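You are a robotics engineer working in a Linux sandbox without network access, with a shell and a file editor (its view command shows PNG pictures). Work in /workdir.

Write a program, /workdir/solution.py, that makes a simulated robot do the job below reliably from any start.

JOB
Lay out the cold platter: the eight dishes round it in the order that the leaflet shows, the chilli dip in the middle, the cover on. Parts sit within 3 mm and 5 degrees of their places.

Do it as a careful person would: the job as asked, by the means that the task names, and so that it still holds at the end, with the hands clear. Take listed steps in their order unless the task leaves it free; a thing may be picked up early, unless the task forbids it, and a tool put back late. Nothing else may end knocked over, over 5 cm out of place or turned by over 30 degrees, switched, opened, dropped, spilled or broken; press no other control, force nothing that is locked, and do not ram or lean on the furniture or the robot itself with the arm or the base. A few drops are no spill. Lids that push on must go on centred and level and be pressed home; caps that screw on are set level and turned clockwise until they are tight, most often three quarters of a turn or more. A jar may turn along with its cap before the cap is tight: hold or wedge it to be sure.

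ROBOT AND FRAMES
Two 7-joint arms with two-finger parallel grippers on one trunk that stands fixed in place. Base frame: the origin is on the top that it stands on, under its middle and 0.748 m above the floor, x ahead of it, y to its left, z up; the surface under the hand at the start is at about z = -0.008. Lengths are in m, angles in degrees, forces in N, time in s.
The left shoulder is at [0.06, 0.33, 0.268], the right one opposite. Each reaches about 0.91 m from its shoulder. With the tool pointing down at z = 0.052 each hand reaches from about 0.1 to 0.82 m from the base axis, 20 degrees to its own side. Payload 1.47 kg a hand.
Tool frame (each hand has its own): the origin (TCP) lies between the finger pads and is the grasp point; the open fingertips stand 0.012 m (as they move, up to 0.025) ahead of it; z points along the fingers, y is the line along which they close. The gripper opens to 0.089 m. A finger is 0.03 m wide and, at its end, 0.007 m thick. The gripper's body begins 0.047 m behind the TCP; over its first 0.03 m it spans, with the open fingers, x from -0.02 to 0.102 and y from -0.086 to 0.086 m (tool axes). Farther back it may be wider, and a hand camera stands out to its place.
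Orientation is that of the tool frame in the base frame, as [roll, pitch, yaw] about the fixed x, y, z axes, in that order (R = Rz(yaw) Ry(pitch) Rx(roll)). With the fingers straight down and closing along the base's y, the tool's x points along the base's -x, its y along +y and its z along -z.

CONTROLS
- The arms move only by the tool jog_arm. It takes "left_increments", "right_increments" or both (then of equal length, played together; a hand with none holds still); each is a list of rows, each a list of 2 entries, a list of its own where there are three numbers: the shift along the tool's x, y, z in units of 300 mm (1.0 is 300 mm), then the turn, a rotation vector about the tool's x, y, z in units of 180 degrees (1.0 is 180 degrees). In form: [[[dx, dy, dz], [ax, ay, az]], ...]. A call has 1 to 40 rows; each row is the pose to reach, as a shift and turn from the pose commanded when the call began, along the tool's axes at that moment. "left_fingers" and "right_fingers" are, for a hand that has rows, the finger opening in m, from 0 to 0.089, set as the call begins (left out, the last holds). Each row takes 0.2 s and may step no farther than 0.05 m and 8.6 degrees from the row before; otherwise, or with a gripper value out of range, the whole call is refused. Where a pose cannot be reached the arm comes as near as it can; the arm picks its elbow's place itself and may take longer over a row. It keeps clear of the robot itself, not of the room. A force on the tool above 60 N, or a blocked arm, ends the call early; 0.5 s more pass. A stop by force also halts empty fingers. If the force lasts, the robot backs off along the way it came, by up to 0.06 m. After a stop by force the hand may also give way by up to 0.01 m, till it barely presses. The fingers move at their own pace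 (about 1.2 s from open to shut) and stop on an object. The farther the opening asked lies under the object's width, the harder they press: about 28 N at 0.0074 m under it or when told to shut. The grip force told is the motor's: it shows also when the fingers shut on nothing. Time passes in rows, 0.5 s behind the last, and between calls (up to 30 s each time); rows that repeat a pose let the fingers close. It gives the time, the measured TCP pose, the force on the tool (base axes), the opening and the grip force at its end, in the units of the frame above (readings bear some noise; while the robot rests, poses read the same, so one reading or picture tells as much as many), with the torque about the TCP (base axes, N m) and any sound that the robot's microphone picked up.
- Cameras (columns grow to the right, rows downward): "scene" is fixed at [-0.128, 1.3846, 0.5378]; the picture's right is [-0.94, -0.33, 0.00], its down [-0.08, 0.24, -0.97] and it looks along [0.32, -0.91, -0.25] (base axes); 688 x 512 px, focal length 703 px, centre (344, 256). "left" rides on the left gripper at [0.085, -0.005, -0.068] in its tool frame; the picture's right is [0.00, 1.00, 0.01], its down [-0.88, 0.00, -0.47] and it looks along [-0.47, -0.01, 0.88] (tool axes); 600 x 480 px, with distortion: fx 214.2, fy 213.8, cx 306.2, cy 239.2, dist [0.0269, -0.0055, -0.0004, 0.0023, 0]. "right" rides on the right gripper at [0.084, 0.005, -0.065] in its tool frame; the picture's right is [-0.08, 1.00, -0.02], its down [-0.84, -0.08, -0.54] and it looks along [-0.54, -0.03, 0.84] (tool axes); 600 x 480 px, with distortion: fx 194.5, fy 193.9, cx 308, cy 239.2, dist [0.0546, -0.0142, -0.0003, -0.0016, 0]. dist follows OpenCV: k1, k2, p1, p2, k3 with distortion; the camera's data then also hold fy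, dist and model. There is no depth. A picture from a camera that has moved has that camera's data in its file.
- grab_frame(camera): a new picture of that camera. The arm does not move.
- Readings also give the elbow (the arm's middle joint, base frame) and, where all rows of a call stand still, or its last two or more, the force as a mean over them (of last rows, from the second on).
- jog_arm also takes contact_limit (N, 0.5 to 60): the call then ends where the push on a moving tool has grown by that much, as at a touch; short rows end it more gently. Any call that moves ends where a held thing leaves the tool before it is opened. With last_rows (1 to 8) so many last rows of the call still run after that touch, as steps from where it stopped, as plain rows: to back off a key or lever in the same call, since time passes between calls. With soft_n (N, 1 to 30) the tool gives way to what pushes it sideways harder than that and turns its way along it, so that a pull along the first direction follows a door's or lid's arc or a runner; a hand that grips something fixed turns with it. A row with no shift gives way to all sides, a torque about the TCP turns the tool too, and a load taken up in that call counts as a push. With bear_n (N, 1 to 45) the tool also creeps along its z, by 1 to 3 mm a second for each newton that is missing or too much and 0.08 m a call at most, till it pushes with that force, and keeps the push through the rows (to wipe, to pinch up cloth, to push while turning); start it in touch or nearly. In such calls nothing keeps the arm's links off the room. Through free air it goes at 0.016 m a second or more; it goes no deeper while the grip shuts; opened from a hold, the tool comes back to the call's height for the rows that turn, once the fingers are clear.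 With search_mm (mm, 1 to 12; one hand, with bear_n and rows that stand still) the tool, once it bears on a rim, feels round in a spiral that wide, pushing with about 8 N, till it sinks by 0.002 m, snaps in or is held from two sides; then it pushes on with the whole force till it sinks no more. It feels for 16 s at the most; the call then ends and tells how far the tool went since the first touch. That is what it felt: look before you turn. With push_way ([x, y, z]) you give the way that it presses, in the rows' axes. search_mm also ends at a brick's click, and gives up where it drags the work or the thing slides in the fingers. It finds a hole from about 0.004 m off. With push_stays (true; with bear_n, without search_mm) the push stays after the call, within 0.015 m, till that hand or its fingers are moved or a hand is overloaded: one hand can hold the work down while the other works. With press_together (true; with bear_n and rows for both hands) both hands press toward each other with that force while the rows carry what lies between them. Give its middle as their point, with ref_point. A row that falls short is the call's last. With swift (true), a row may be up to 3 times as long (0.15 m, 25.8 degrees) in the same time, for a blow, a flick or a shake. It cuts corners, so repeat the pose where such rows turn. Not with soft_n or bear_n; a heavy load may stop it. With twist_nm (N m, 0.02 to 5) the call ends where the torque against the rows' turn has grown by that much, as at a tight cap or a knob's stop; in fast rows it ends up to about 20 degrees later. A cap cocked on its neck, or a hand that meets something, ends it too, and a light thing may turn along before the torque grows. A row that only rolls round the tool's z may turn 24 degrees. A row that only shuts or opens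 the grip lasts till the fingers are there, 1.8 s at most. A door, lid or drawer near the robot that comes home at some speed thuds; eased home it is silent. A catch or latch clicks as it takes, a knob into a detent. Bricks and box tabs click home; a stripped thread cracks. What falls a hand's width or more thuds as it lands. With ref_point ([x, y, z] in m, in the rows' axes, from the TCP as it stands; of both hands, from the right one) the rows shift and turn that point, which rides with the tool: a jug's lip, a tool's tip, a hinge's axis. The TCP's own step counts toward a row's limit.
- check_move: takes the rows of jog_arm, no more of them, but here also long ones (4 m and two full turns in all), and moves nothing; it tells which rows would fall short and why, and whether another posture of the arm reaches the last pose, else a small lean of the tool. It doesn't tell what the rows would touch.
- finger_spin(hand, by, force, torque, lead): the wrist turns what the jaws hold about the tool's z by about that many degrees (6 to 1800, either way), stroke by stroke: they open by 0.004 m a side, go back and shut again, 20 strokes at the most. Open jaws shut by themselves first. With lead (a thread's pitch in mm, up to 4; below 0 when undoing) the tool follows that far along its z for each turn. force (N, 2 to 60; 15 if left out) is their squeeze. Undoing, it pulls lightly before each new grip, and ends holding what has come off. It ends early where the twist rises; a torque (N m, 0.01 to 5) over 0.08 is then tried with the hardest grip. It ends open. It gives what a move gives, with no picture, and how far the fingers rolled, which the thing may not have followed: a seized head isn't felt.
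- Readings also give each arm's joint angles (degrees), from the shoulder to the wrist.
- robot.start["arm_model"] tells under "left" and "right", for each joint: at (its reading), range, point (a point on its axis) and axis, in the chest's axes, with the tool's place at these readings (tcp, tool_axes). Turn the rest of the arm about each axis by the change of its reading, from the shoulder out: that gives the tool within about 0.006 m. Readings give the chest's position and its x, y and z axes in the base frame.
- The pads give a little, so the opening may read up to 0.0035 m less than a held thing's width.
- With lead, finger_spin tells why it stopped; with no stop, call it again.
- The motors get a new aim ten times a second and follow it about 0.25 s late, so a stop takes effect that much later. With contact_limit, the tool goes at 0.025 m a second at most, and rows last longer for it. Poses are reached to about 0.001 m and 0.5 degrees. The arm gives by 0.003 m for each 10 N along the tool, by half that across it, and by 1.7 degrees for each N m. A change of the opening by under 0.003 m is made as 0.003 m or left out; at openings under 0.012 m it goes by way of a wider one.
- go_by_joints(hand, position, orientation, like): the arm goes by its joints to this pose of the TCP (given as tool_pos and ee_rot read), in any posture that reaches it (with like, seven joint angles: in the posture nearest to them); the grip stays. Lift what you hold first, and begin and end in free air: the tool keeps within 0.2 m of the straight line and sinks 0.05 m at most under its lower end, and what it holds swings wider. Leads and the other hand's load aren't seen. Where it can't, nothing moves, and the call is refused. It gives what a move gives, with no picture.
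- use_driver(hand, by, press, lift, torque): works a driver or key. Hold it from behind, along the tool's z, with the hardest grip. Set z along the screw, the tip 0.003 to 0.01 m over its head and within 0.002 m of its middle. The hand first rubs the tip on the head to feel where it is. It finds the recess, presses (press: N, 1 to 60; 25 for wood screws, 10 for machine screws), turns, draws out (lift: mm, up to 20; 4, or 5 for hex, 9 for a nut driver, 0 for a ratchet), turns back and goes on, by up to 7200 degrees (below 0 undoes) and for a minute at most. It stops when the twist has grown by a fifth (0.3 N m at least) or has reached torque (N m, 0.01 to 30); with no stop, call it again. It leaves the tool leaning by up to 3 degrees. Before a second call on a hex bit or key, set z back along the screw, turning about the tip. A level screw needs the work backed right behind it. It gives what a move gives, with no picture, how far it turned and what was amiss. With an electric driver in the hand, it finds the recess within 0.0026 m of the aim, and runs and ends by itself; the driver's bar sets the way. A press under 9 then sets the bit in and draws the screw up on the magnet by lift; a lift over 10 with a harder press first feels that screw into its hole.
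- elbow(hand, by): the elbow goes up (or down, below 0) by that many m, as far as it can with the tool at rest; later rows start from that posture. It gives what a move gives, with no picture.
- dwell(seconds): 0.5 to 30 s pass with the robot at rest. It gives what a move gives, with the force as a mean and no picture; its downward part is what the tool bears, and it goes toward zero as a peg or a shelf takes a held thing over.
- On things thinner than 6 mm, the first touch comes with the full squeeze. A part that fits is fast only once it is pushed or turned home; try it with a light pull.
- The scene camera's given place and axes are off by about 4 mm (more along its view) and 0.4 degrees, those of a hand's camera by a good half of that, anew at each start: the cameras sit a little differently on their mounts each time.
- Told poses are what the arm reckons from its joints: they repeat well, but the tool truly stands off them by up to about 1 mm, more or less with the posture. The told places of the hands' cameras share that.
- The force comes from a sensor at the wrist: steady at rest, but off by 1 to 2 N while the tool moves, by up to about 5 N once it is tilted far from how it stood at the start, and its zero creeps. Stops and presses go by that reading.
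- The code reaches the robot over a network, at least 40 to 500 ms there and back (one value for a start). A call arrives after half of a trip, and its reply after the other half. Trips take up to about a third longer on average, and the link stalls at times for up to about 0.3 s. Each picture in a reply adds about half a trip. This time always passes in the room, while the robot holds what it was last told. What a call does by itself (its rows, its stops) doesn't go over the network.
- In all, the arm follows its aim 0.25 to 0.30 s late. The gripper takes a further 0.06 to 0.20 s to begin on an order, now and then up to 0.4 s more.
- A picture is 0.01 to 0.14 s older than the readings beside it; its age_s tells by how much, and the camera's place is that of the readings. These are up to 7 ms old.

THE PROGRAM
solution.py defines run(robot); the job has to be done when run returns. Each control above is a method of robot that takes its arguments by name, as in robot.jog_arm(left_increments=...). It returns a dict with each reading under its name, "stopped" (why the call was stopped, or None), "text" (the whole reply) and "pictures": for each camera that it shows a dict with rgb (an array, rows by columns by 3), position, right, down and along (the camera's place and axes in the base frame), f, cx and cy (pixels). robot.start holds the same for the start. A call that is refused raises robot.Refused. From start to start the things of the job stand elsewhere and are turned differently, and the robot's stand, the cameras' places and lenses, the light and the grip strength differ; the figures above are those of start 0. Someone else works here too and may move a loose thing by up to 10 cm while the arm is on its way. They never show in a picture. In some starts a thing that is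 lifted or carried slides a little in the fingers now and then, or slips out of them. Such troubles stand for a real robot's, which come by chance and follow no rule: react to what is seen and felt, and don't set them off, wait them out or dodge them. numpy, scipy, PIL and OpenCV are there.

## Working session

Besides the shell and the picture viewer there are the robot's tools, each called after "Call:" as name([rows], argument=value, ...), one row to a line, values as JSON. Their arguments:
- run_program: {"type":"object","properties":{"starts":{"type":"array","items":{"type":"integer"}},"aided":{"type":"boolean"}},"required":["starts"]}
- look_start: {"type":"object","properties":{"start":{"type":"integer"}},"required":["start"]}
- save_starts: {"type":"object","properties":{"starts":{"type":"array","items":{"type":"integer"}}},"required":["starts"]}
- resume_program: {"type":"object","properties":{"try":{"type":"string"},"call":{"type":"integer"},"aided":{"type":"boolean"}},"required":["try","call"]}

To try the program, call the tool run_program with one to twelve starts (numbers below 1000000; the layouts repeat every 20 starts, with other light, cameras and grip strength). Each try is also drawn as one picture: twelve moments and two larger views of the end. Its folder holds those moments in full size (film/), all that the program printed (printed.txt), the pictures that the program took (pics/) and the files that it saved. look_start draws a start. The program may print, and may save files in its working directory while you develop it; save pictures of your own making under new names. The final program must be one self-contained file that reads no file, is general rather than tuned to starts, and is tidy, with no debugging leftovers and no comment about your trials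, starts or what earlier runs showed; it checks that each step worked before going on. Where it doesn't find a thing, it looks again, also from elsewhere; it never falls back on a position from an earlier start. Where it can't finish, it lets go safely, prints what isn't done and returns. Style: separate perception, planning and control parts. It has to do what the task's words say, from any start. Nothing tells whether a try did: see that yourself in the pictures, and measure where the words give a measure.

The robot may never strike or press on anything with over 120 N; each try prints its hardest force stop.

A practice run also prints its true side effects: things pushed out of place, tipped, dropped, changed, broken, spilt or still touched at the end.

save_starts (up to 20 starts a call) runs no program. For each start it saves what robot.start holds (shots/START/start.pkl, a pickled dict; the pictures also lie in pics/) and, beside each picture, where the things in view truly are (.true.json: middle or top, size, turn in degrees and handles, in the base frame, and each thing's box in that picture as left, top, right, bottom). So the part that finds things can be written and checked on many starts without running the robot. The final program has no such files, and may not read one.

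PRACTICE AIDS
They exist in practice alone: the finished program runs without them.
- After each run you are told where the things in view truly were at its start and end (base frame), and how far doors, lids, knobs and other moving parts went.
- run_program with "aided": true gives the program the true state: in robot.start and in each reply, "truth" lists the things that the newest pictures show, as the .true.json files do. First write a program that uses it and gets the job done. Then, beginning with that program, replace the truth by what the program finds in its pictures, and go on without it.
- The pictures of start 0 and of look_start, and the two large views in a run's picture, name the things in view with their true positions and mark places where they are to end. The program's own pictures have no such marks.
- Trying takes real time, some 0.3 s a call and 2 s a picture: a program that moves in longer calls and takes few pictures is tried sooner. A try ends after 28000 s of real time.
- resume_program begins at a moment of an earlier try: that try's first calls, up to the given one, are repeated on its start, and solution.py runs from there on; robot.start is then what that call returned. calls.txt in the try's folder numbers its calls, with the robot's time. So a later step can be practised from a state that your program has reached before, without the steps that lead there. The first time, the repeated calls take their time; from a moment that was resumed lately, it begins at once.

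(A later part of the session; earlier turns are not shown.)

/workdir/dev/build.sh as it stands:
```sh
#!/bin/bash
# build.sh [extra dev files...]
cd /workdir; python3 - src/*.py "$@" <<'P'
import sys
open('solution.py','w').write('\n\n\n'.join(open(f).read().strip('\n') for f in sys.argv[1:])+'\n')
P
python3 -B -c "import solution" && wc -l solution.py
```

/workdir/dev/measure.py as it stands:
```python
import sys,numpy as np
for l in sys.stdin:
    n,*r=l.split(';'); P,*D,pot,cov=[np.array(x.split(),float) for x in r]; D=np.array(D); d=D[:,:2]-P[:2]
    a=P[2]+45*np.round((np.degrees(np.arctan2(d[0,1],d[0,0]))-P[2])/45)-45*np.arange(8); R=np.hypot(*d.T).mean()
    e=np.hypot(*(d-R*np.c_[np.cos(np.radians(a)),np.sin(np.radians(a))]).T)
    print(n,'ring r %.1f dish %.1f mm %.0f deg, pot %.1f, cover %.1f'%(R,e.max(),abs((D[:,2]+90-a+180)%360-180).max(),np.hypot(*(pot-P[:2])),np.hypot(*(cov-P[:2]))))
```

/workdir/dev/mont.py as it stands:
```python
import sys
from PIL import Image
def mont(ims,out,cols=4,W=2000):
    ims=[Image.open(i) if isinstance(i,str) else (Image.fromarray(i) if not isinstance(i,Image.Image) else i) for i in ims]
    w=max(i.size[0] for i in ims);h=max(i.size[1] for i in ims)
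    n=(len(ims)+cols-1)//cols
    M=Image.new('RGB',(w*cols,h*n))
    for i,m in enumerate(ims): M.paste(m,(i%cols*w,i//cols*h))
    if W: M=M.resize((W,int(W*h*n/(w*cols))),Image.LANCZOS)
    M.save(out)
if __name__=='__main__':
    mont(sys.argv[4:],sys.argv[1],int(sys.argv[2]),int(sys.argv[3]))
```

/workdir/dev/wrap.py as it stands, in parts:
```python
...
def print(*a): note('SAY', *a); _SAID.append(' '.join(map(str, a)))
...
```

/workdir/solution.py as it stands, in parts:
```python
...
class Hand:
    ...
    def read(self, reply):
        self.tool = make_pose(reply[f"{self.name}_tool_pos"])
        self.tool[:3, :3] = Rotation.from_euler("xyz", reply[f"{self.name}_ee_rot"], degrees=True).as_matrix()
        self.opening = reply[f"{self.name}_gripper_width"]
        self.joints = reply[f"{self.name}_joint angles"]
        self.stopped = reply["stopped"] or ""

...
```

Call:
run_program(starts=[910116,921236,932356,943407,954527,965601,976709,987810,998917,150006])

```text
start 910116: the program ran to its end; ended at 523 s after 270 calls; force stops 0; side effects: none; picture: runs/030_start910116/film.png
truly, at the start (base frame, m): lacquer platter middle [0.332, -0.229, 0.009], turned -120.0 degrees; roast pork dish middle [0.274, 0.148, 0.017], turned -103.0 degrees; cucumber dish middle [0.273, 0.23, 0.017], turned -174.0 degrees; tofu dish middle [0.263, 0.03, 0.017], turned 90.0 degrees; carrot dish middle [0.354, 0.035, 0.017], turned 21.0 degrees; black fungus dish middle [0.428, 0.007, 0.017], turned -65.0 degrees; pickled radish dish middle [0.424, 0.113, 0.017], turned 60.0 degrees; peanut dish middle [0.437, 0.218, 0.017], turned -128.0 degrees; red cabbage dish middle [0.355, 0.223, 0.017], turned -128.0 degrees; chilli dip pot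 middle [0.337, 0.108, 0.021], turned -22.0 degrees; platter cover middle [0.23, -0.555, 0.035], turned -65.0 degrees; cold platter leaflet middle [0.604, -0.399, 0.131], turned -93.0 degrees; brown tray middle [0.352, 0.126, 0.005], turned -94.0 degrees; jug middle [0.86, -0.258, 0.175], turned -88.0 degrees
truly, at the end (base frame, m): lacquer platter middle [0.334, -0.229, 0.009], turned -120.0 degrees; roast pork dish middle [0.297, -0.292, 0.022], turned 150.0 degrees; cucumber dish middle [0.264, -0.248, 0.022], turned 105.0 degrees; tofu dish middle [0.271, -0.192, 0.022], turned 60.0 degrees; carrot dish middle [0.315, -0.158, 0.022], turned 15.0 degrees; black fungus dish middle [0.37, -0.166, 0.022], turned -30.0 degrees; pickled radish dish middle [0.404, -0.21, 0.022], turned -75.0 degrees; peanut dish middle [0.397, -0.265, 0.022], turned -120.0 degrees; red cabbage dish middle [0.353, -0.299, 0.022], turned -164.0 degrees; chilli dip pot middle [0.334, -0.229, 0.025], turned -67.0 degrees; platter cover middle [0.333, -0.229, 0.044], turned -5.0 degrees
Clockwise on the leaflet: roast pork, cucumber, tofu, carrot, black fungus, pickled radish, peanut, red cabbage
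The platter is laid out and covered.

start 921236: the program ran to its end; ended at 607 s after 327 calls; force stops 0; side effects: none; picture: runs/030_start921236/film.png
truly, at the start (base frame, m): lacquer platter middle [0.332, -0.229, 0.009], turned -120.0 degrees; roast pork dish middle [0.274, 0.148, 0.017], turned -103.0 degrees; cucumber dish middle [0.273, 0.23, 0.017], turned -174.0 degrees; tofu dish middle [0.263, 0.03, 0.017], turned 90.0 degrees; carrot dish middle [0.354, 0.035, 0.017], turned 21.0 degrees; black fungus dish middle [0.428, 0.007, 0.017], turned -65.0 degrees; pickled radish dish middle [0.424, 0.113, 0.017], turned 60.0 degrees; peanut dish middle [0.437, 0.218, 0.017], turned -128.0 degrees; red cabbage dish middle [0.355, 0.223, 0.017], turned -128.0 degrees; chilli dip pot middle [0.337, 0.108, 0.021], turned -22.0 degrees; platter cover middle [0.23, -0.555, 0.035], turned -65.0 degrees; cold platter leaflet middle [0.604, -0.399, 0.131], turned -93.0 degrees; brown tray middle [0.352, 0.126, 0.005], turned -94.0 degrees; jug middle [0.86, -0.258, 0.175], turned -88.0 degrees
truly, at the end (base frame, m): lacquer platter middle [0.333, -0.229, 0.009], turned -120.0 degrees; roast pork dish middle [0.396, -0.264, 0.022], turned -120.0 degrees; cucumber dish middle [0.352, -0.298, 0.022], turned -164.0 degrees; tofu dish middle [0.297, -0.292, 0.022], turned 151.0 degrees; carrot dish middle [0.264, -0.247, 0.022], turned 106.0 degrees; black fungus dish middle [0.27, -0.193, 0.022], turned 61.0 degrees; pickled radish dish middle [0.314, -0.158, 0.022], turned 15.0 degrees; peanut dish middle [0.368, -0.165, 0.022], turned -29.0 degrees; red cabbage dish middle [0.403, -0.208, 0.022], turned -74.0 degrees; chilli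 dip pot middle [0.332, -0.229, 0.025], turned -66.0 degrees; platter cover middle [0.333, -0.229, 0.044], turned -5.0 degrees
Clockwise on the leaflet: roast pork, cucumber, tofu, carrot, black fungus, pickled radish, peanut, red cabbage
The pickled radish: the fingers didn't close on it properly; looking again.
The platter is laid out and covered.

start 932356: the program ran to its end; ended at 657 s after 308 calls; force stops 0; side effects: none; picture: runs/030_start932356/film.png
truly, at the start (base frame, m): lacquer platter middle [0.332, -0.229, 0.009], turned -120.0 degrees; roast pork dish middle [0.274, 0.148, 0.017], turned -103.0 degrees; cucumber dish middle [0.273, 0.23, 0.017], turned -174.0 degrees; tofu dish middle [0.263, 0.03, 0.017], turned 90.0 degrees; carrot dish middle [0.354, 0.035, 0.017], turned 21.0 degrees; black fungus dish middle [0.428, 0.007, 0.017], turned -65.0 degrees; pickled radish dish middle [0.424, 0.113, 0.017], turned 60.0 degrees; peanut dish middle [0.437, 0.218, 0.017], turned -128.0 degrees; red cabbage dish middle [0.355, 0.223, 0.017], turned -128.0 degrees; chilli dip pot middle [0.337, 0.108, 0.021], turned -22.0 degrees; platter cover middle [0.23, -0.555, 0.035], turned -65.0 degrees; cold platter leaflet middle [0.604, -0.399, 0.131], turned -93.0 degrees; brown tray middle [0.352, 0.126, 0.005], turned -94.0 degrees
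truly, at the end (base frame, m): lacquer platter middle [0.333, -0.23, 0.009], turned -119.0 degrees; roast pork dish middle [0.298, -0.294, 0.022], turned 151.0 degrees; cucumber dish middle [0.263, -0.25, 0.022], turned 106.0 degrees; tofu dish middle [0.27, -0.193, 0.022], turned 61.0 degrees; carrot dish middle [0.314, -0.159, 0.022], turned 16.0 degrees; black fungus dish middle [0.369, -0.167, 0.022], turned -29.0 degrees; pickled radish dish middle [0.403, -0.21, 0.022], turned -75.0 degrees; peanut dish middle [0.397, -0.264, 0.022], turned -119.0 degrees; red cabbage dish middle [0.353, -0.299, 0.022], turned -164.0 degrees; chilli dip pot middle [0.333, -0.23, 0.025], turned -65.0 degrees; platter cover middle [0.333, -0.229, 0.044], turned -5.0 degrees
Clockwise on the leaflet: roast pork, cucumber, tofu, carrot, black fungus, pickled radish, peanut, red cabbage
The roast pork: it isn't where it was; looking again.
The platter is laid out and covered.

start 943407: the program ran to its end; ended at 495 s after 238 calls; force stops 0; side effects: none; picture: runs/030_start943407/film.png
truly, at the start (base frame, m): lacquer platter middle [0.3, -0.055, 0.005], turned -137.0 degrees; roast pork dish middle [0.31, 0.282, 0.014], turned -148.0 degrees; cucumber dish middle [0.48, 0.376, 0.014], turned 108.0 degrees; tofu dish middle [0.397, 0.378, 0.014], turned -92.0 degrees; carrot dish middle [0.462, 0.247, 0.014], turned 94.0 degrees; black fungus dish middle [0.468, 0.161, 0.014], turned -170.0 degrees; pickled radish dish middle [0.303, 0.187, 0.014], turned -110.0 degrees; peanut dish middle [0.321, 0.385, 0.014], turned 12.0 degrees; red cabbage dish middle [0.381, 0.194, 0.014], turned -110.0 degrees; chilli dip pot middle [0.392, 0.275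, 0.017], turned 26.0 degrees; platter cover middle [0.287, -0.377, 0.031], turned -93.0 degrees; brown tray middle [0.392, 0.275, 0.002], turned -95.0 degrees; cold platter leaflet middle [0.614, -0.278, 0.128], turned -95.0 degrees
truly, at the end (base frame, m): lacquer platter middle [0.3, -0.055, 0.005], turned -137.0 degrees; roast pork dish middle [0.35, -0.105, 0.018], turned -137.0 degrees; cucumber dish middle [0.299, -0.125, 0.018], turned 179.0 degrees; tofu dish middle [0.249, -0.103, 0.018], turned 134.0 degrees; carrot dish middle [0.23, -0.053, 0.018], turned 89.0 degrees; black fungus dish middle [0.252, -0.004, 0.018], turned 44.0 degrees; pickled radish dish middle [0.303, 0.016, 0.018], turned -1.0 degrees; peanut dish middle [0.352, -0.007, 0.018], turned -47.0 degrees; red cabbage dish middle [0.371, -0.057, 0.018], turned -91.0 degrees; chilli dip pot middle [0.301, -0.055, 0.021], turned -6.0 degrees; platter cover middle [0.301, -0.055, 0.039], turned -35.0 degrees
Clockwise on the leaflet: roast pork, cucumber, tofu, carrot, black fungus, pickled radish, peanut, red cabbage
The platter is laid out and covered.

start 954527: the program ran to its end; ended at 486 s after 242 calls; force stops 0; side effects: none; picture: runs/030_start954527/film.png
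truly, at the start (base frame, m): lacquer platter middle [0.3, -0.055, 0.005], turned -137.0 degrees; roast pork dish middle [0.31, 0.282, 0.014], turned -148.0 degrees; cucumber dish middle [0.48, 0.376, 0.014], turned 108.0 degrees; tofu dish middle [0.397, 0.378, 0.014], turned -92.0 degrees; carrot dish middle [0.462, 0.247, 0.014], turned 94.0 degrees; black fungus dish middle [0.468, 0.161, 0.014], turned -170.0 degrees; pickled radish dish middle [0.303, 0.187, 0.014], turned -110.0 degrees; peanut dish middle [0.321, 0.385, 0.014], turned 12.0 degrees; red cabbage dish middle [0.381, 0.194, 0.014], turned -110.0 degrees; chilli dip pot middle [0.392, 0.275, 0.017], turned 26.0 degrees; platter cover middle [0.288, -0.377, 0.031], turned -93.0 degrees; brown tray middle [0.392, 0.275, 0.002], turned -95.0 degrees; cold platter leaflet middle [0.614, -0.278, 0.128], turned -95.0 degrees
truly, at the end (base frame, m): lacquer platter middle [0.301, -0.055, 0.005], turned -136.0 degrees; roast pork dish middle [0.349, -0.105, 0.018], turned -136.0 degrees; cucumber dish middle [0.3, -0.126, 0.018], turned 179.0 degrees; tofu dish middle [0.25, -0.105, 0.018], turned 134.0 degrees; carrot dish middle [0.231, -0.053, 0.018], turned 89.0 degrees; black fungus dish middle [0.252, -0.005, 0.018], turned 44.0 degrees; pickled radish dish middle [0.303, 0.015, 0.018], turned -1.0 degrees; peanut dish middle [0.352, -0.007, 0.018], turned -47.0 degrees; red cabbage dish middle [0.372, -0.057, 0.018], turned -91.0 degrees; chilli dip pot middle [0.301, -0.055, 0.021], turned -6.0 degrees; platter cover middle [0.301, -0.056, 0.039], turned -35.0 degrees
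Clockwise on the leaflet: roast pork, cucumber, tofu, carrot, black fungus, pickled radish, peanut, red cabbage
The platter is laid out and covered.

start 965601: the program ran to its end; ended at 396 s after 220 calls; force stops 0; side effects: none; picture: runs/030_start965601/film.png
truly, at the start (base frame, m): lacquer platter middle [0.346, -0.018, 0.003], turned -106.0 degrees; roast pork dish middle [0.496, 0.281, 0.012], turned 114.0 degrees; cucumber dish middle [0.41, 0.173, 0.012], turned 36.0 degrees; tofu dish middle [0.431, 0.357, 0.012], turned -131.0 degrees; carrot dish middle [0.344, 0.366, 0.012], turned 121.0 degrees; black fungus dish middle [0.497, 0.169, 0.012], turned -106.0 degrees; pickled radish dish middle [0.519, 0.36, 0.012], turned 121.0 degrees; peanut dish middle [0.325, 0.176, 0.012], turned -110.0 degrees; red cabbage dish middle [0.325, 0.285, 0.012], turned -164.0 degrees; chilli dip pot middle [0.427, 0.256, 0.015], turned -157.0 degrees; platter cover middle [0.274, -0.303, 0.029], turned -47.0 degrees; brown tray middle [0.417, 0.263, 0.0], turned -93.0 degrees; cold platter leaflet middle [0.583, -0.313, 0.126], turned -92.0 degrees
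truly, at the end (base frame, m): lacquer platter middle [0.346, -0.018, 0.003], turned -106.0 degrees; roast pork dish middle [0.286, -0.052, 0.015], turned 119.0 degrees; cucumber dish middle [0.28, 0.001, 0.015], turned 74.0 degrees; tofu dish middle [0.312, 0.043, 0.015], turned 29.0 degrees; carrot dish middle [0.365, 0.049, 0.015], turned -16.0 degrees; black fungus dish middle [0.407, 0.015, 0.015], turned -61.0 degrees; pickled radish dish middle [0.413, -0.037, 0.015], turned -107.0 degrees; peanut dish middle [0.38, -0.079, 0.015], turned -151.0 degrees; red cabbage dish middle [0.327, -0.085, 0.015], turned 164.0 degrees; chilli dip pot middle [0.346, -0.017, 0.019], turned 157.0 degrees; platter cover middle [0.346, -0.018, 0.036], turned -32.0 degrees
Clockwise on the leaflet: roast pork, cucumber, tofu, carrot, black fungus, pickled radish, peanut, red cabbage
The platter is laid out and covered.

start 976709: the program ran to its end; ended at 441 s after 250 calls; force stops 0; side effects: none; picture: runs/030_start976709/film.png
truly, at the start (base frame, m): lacquer platter middle [0.331, -0.172, 0.003], turned 18.0 degrees; roast pork dish middle [0.275, 0.068, 0.011], turned -92.0 degrees; cucumber dish middle [0.353, 0.23, 0.011], turned -167.0 degrees; tofu dish middle [0.357, 0.04, 0.011], turned 49.0 degrees; carrot dish middle [0.425, 0.061, 0.011], turned -114.0 degrees; black fungus dish middle [0.274, 0.162, 0.011], turned -118.0 degrees; pickled radish dish middle [0.277, 0.248, 0.011], turned 163.0 degrees; peanut dish middle [0.439, 0.149, 0.011], turned -57.0 degrees; red cabbage dish middle [0.44, 0.25, 0.011], turned 112.0 degrees; chilli dip pot middle [0.352, 0.142, 0.015], turned 167.0 degrees; platter cover middle [0.232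, -0.448, 0.03], turned 77.0 degrees; brown tray middle [0.358, 0.15, -0.001], turned -91.0 degrees; cold platter leaflet middle [0.564, -0.424, 0.125], turned -97.0 degrees
truly, at the end (base frame, m): lacquer platter middle [0.281, -0.12, 0.003], turned 18.0 degrees; roast pork dish middle [0.259, -0.049, 0.016], turned 18.0 degrees; cucumber dish middle [0.315, -0.053, 0.016], turned -27.0 degrees; tofu dish middle [0.353, -0.097, 0.016], turned -72.0 degrees; carrot dish middle [0.347, -0.155, 0.016], turned -117.0 degrees; black fungus dish middle [0.303, -0.192, 0.016], turned -162.0 degrees; pickled radish dish middle [0.248, -0.187, 0.016], turned 152.0 degrees; peanut dish middle [0.209, -0.143, 0.016], turned 108.0 degrees; red cabbage dish middle [0.214, -0.086, 0.016], turned 62.0 degrees; chilli dip pot middle [0.281, -0.12, 0.019], turned 124.0 degrees; platter cover middle [0.281, -0.12, 0.039], turned -161.0 degrees
Clockwise on the leaflet: roast pork, cucumber, tofu, carrot, black fungus, pickled radish, peanut, red cabbage
The platter is laid out and covered.

start 987810: the program ran to its end; ended at 472 s after 241 calls; force stops 0; side effects: none; picture: runs/030_start987810/film.png
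truly, at the start (base frame, m): lacquer platter middle [0.31, -0.1, 0.006], turned 2.0 degrees; roast pork dish middle [0.277, 0.354, 0.015], turned 57.0 degrees; cucumber dish middle [0.361, 0.339, 0.015], turned -24.0 degrees; tofu dish middle [0.243, 0.269, 0.015], turned -159.0 degrees; carrot dish middle [0.232, 0.179, 0.015], turned 56.0 degrees; black fungus dish middle [0.299, 0.152, 0.015], turned -108.0 degrees; pickled radish dish middle [0.433, 0.314, 0.015], turned -153.0 degrees; peanut dish middle [0.409, 0.234, 0.015], turned 90.0 degrees; red cabbage dish middle [0.374, 0.153, 0.015], turned 80.0 degrees; chilli dip pot middle [0.329, 0.262, 0.018], turned 76.0 degrees; platter cover middle [0.298, -0.424, 0.032], turned -114.0 degrees; brown tray middle [0.325, 0.247, 0.003], turned -105.0 degrees
truly, at the end (base frame, m): lacquer platter middle [0.31, -0.1, 0.006], turned 2.0 degrees; roast pork dish middle [0.359, -0.049, 0.018], turned -44.0 degrees; cucumber dish middle [0.38, -0.098, 0.018], turned -88.0 degrees; tofu dish middle [0.362, -0.147, 0.018], turned -133.0 degrees; carrot dish middle [0.313, -0.17, 0.018], turned -178.0 degrees; black fungus dish middle [0.263, -0.151, 0.018], turned 137.0 degrees; pickled radish dish middle [0.241, -0.102, 0.018], turned 92.0 degrees; peanut dish middle [0.259, -0.052, 0.018], turned 47.0 degrees; red cabbage dish middle [0.308, -0.03, 0.018], turned 2.0 degrees; chilli dip pot middle [0.31, -0.099, 0.022], turned 48.0 degrees; platter cover middle [0.31, -0.1, 0.04], turned -37.0 degrees
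Clockwise on the leaflet: roast pork, cucumber, tofu, carrot, black fungus, pickled radish, peanut, red cabbage
The platter is laid out and covered.

start 998917: the program ran to its end; ended at 543 s after 283 calls; force stops 0; side effects: none; picture: runs/030_start998917/film.png
truly, at the start (base frame, m): lacquer platter middle [0.32, -0.052, 0.006], turned 2.0 degrees; roast pork dish middle [0.314, 0.251, 0.014], turned 163.0 degrees; cucumber dish middle [0.39, 0.352, 0.014], turned 25.0 degrees; tofu dish middle [0.468, 0.257, 0.014], turned -105.0 degrees; carrot dish middle [0.49, 0.328, 0.014], turned 70.0 degrees; black fungus dish middle [0.298, 0.345, 0.014], turned 79.0 degrees; pickled radish dish middle [0.477, 0.139, 0.014], turned 149.0 degrees; peanut dish middle [0.382, 0.149, 0.014], turned -82.0 degrees; red cabbage dish middle [0.3, 0.154, 0.014], turned -134.0 degrees; chilli dip pot middle [0.384, 0.235, 0.017], turned 85.0 degrees; platter cover middle [0.283, -0.403, 0.032], turned 68.0 degrees; brown tray middle [0.389, 0.247, 0.002], turned -94.0 degrees; cold platter leaflet middle [0.588, -0.38, 0.128], turned -92.0 degrees
truly, at the end (base frame, m): lacquer platter middle [0.321, -0.053, 0.006], turned 2.0 degrees; roast pork dish middle [0.25, -0.055, 0.018], turned 92.0 degrees; cucumber dish middle [0.269, -0.003, 0.018], turned 46.0 degrees; tofu dish middle [0.32, 0.019, 0.018], turned 2.0 degrees; carrot dish middle [0.37, -0.001, 0.018], turned -43.0 degrees; black fungus dish middle [0.393, -0.051, 0.018], turned -89.0 degrees; pickled radish dish middle [0.373, -0.101, 0.018], turned -133.0 degrees; peanut dish middle [0.324, -0.124, 0.018], turned -178.0 degrees; platter cover middle [0.321, -0.053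, 0.04], turned 128.0 degrees
Clockwise on the leaflet: roast pork, cucumber, tofu, carrot, black fungus, pickled radish, peanut, red cabbage
The cover: it slipped out of the fingers; looking again.
The platter is laid out and covered.

start 150006: the program ran to its end; ended at 657 s after 324 calls; force stops 0; side effects: none; picture: runs/030_start150006/film.png
truly, at the start (base frame, m): lacquer platter middle [0.379, -0.168, 0.01], turned 1.0 degrees; roast pork dish middle [0.385, 0.253, 0.019], turned -4.0 degrees; cucumber dish middle [0.204, 0.289, 0.019], turned 118.0 degrees; tofu dish middle [0.293, 0.306, 0.019], turned -165.0 degrees; carrot dish middle [0.228, 0.206, 0.019], turned 17.0 degrees; black fungus dish middle [0.242, 0.118, 0.019], turned -91.0 degrees; pickled radish dish middle [0.383, 0.333, 0.019], turned 22.0 degrees; peanut dish middle [0.406, 0.146, 0.019], turned -124.0 degrees; red cabbage dish middle [0.328, 0.125, 0.019], turned -45.0 degrees; chilli dip pot middle [0.311, 0.221, 0.022], turned 179.0 degrees; platter cover middle [0.421, -0.511, 0.038], turned -45.0 degrees; cold platter leaflet middle [0.631, -0.171, 0.132], turned -78.0 degrees; brown tray middle [0.311, 0.221, 0.005], turned -79.0 degrees
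truly, at the end (base frame, m): lacquer platter middle [0.379, -0.169, 0.01], turned 1.0 degrees; roast pork dish middle [0.382, -0.246, 0.023], turned -179.0 degrees; cucumber dish middle [0.325, -0.224, 0.023], turned 136.0 degrees; tofu dish middle [0.301, -0.171, 0.023], turned 91.0 degrees; carrot dish middle [0.323, -0.115, 0.023], turned 45.0 degrees; black fungus dish middle [0.379, -0.091, 0.023], turned 1.0 degrees; pickled radish dish middle [0.433, -0.114, 0.023], turned -44.0 degrees; peanut dish middle [0.457, -0.168, 0.023], turned -89.0 degrees; red cabbage dish middle [0.434, -0.223, 0.023], turned -134.0 degrees; chilli dip pot middle [0.379, -0.169, 0.027], turned 164.0 degrees; platter cover middle [0.379, -0.169, 0.047], turned 30.0 degrees
Clockwise on the leaflet: roast pork, cucumber, tofu, carrot, black fungus, pickled radish, peanut, red cabbage
The platter is laid out and covered.
```

```bash
cd /workdir && python3 dev/measure.py <<'E'
910116;334 -229 -120;297 -292 150;264 -248 105;271 -192 60;315 -158 15;370 -166 -30;404 -210 -75;397 -265 -120;353 -299 -164;334 -229;333 -229
921236;333 -229 -120;396 -264 -120;352 -298 -164;297 -292 151;264 -247 106;270 -193 61;314 -158 15;368 -165 -29;403 -208 -74;332 -229;333 -229
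932356;333 -230 -119;298 -294 151;263 -250 106;270 -193 61;314 -159 16;369 -167 -29;403 -210 -75;397 -264 -119;353 -299 -164;333 -230;333 -229
943407;300 -55 -137;350 -105 -137;299 -125 179;249 -103 134;230 -53 89;252 -4 44;303 16 -1;352 -7 -47;371 -57 -91;301 -55;301 -55
954527;301 -55 -136;349 -105 -136;300 -126 179;250 -105 134;231 -53 89;252 -5 44;303 15 -1;352 -7 -47;372 -57 -91;301 -55;301 -56
965601;346 -18 -106;286 -52 119;280 1 74;312 43 29;365 49 -16;407 15 -61;413 -37 -107;380 -79 -151;327 -85 164;346 -17;346 -18
976709;281 -120 18;259 -49 18;315 -53 -27;353 -97 -72;347 -155 -117;303 -192 -162;248 -187 152;209 -143 108;214 -86 62;281 -120;281 -120
987810;310 -100 2;359 -49 -44;380 -98 -88;362 -147 -133;313 -170 -178;263 -151 137;241 -102 92;259 -52 47;308 -30 2;310 -99;310 -100
150006;379 -169 1;382 -246 -179;325 -224 136;301 -171 91;323 -115 45;379 -91 1;433 -114 -44;457 -168 -89;434 -223 -134;379 -169;379 -169
E
tail -4 runs/030_start998917/calls.txt; python3 dev/mont.py /tmp/m.png 4 1200 $(ls runs/030_start976709/pics/*.png | sed -n 12,14p) $(ls runs/030_start998917/pics/*.png | tail -1)
cat > dev/peek.py <<'E'
def run(robot):
    robot.grab_frame(camera='right')
E
dev/build.sh dev/peek.py
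```

```text
910116 ring r 72.8 dish 0.7 mm 1 deg, pot 0.0, cover 1.0
921236 ring r 72.4 dish 2.2 mm 1 deg, pot 1.0, cover 0.0
932356 ring r 72.7 dish 1.8 mm 1 deg, pot 0.0, cover 1.0
943407 ring r 70.5 dish 2.5 mm 1 deg, pot 1.0, cover 1.0
954527 ring r 70.4 dish 1.2 mm 1 deg, pot 0.0, cover 1.0
965601 ring r 69.4 dish 0.8 mm 1 deg, pot 1.0, cover 0.0
976709 ring r 75.1 dish 1.3 mm 1 deg, pot 0.0, cover 0.0
987810 ring r 69.9 dish 1.3 mm 1 deg, pot 1.0, cover 0.0
150006 ring r 77.5 dish 1.7 mm 1 deg, pot 0.0, cover 0.0
280 536.8 s jog_arm
281 537.0 s grab_frame
282 539.4 s jog_arm
283 542.7 s go_by_joints
1826 solution.py
```

Call:
resume_program(try="030_start998917", call=281, aided=true)

```text
start 998917: the program ran to its end; ended at 538 s after 1 calls; force stops 0; side effects: none; picture: runs/031_start998917/film.png
truly, at the start (base frame, m): lacquer platter middle [0.32, -0.052, 0.006], turned 2.0 degrees; roast pork dish middle [0.314, 0.251, 0.014], turned 163.0 degrees; cucumber dish middle [0.39, 0.352, 0.014], turned 25.0 degrees; tofu dish middle [0.468, 0.257, 0.014], turned -105.0 degrees; carrot dish middle [0.49, 0.328, 0.014], turned 70.0 degrees; black fungus dish middle [0.298, 0.345, 0.014], turned 79.0 degrees; pickled radish dish middle [0.477, 0.139, 0.014], turned 149.0 degrees; peanut dish middle [0.382, 0.149, 0.014], turned -82.0 degrees; red cabbage dish middle [0.3, 0.154, 0.014], turned -134.0 degrees; chilli dip pot middle [0.384, 0.235, 0.017], turned 85.0 degrees; platter cover middle [0.283, -0.403, 0.032], turned 68.0 degrees; brown tray middle [0.389, 0.247, 0.002], turned -94.0 degrees; cold platter leaflet middle [0.588, -0.38, 0.128], turned -92.0 degrees
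truly, at the end (base frame, m): lacquer platter middle [0.321, -0.053, 0.006], turned 2.0 degrees; roast pork dish middle [0.25, -0.055, 0.018], turned 92.0 degrees; cucumber dish middle [0.269, -0.003, 0.018], turned 46.0 degrees; tofu dish middle [0.32, 0.019, 0.018], turned 2.0 degrees; carrot dish middle [0.37, -0.001, 0.018], turned -43.0 degrees; black fungus dish middle [0.393, -0.051, 0.018], turned -89.0 degrees; pickled radish dish middle [0.373, -0.101, 0.018], turned -133.0 degrees; peanut dish middle [0.324, -0.124, 0.018], turned -178.0 degrees; red cabbage dish middle [0.273, -0.104, 0.018], turned 137.0 degrees; chilli dip pot middle [0.321, -0.053, 0.022], turned 72.0 degrees; platter cover middle [0.321, -0.053, 0.04], turned 128.0 degrees; brown tray middle [0.389, 0.247, 0.002], turned -94.0 degrees; cold platter leaflet middle [0.588, -0.38, 0.128], turned -92.0 degrees
```

```bash
cd /workdir && dev/build.sh && cmp solution.py runs/030_start150006/solution.py && echo "solution.py is the file that was tried"
```

```text
1822 solution.py
solution.py is the file that was tried
```

View /tmp/m.png

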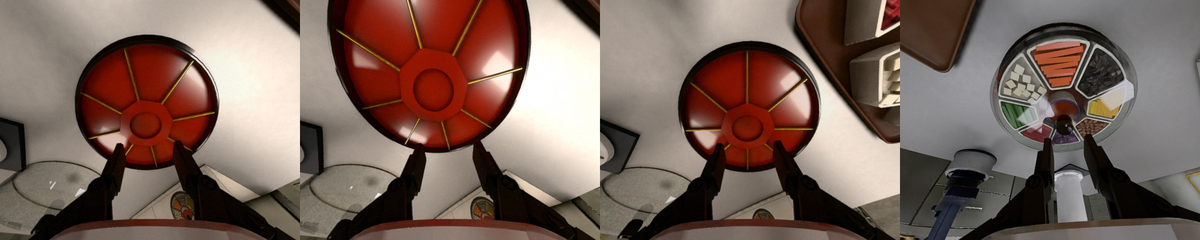

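```bash
cd /workdir && python3 dev/measure.py <<'E'
998917;321 -53 2;250 -55 92;269 -3 46;320 19 2;370 -1 -43;393 -51 -89;373 -101 -133;324 -124 -178;273 -104 137;321 -53;321 -53
E
cmp solution.py runs/030_start150006/solution.py && echo same; grep -c "^def run" solution.py; grep -cE "truth|pickle|open\(" solution.py; grep -nE "truth|import pickle|open\(" solution.py; tail -14 solution.py
```

```text
998917 ring r 71.3 dish 1.7 mm 1 deg, pot 0.0, cover 0.0
same
1
1
                raise Setback(f"the {piece.name} won't go into its place")


def run(robot):
    job = Job(robot)
    try:
        job.get_to_know()
        job.lay_out()
        print("The platter is laid out and covered.")
    except Setback as setback:
        left = [piece.name for piece in job.scene.pieces() if not piece.seated]
        print(f"Stopped: {setback}. Not in place: {', '.join(left if job.scene.dishes else ['the dishes'] + left)}.")
    with contextlib.suppress(Setback):
        job.pilot.park()
```

```bash
cd /workdir && wc -l solution.py && python3 -c "import ast;t=ast.parse(open('solution.py').read());print('run defined:',any(isinstance(n,ast.FunctionDef) and n.name=='run' for n in t.body))"; ls runs | tail -3; for f in $(find runs/030* -name 'solution.py' | head -3); do cmp $f solution.py && echo "same as $f"; done
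```

```text
1822 solution.py
run defined: True
030_start987810
030_start998917
031_start998917
same as runs/030_start150006/solution.py
same as runs/030_start910116/solution.py
same as runs/030_start921236/solution.py
```

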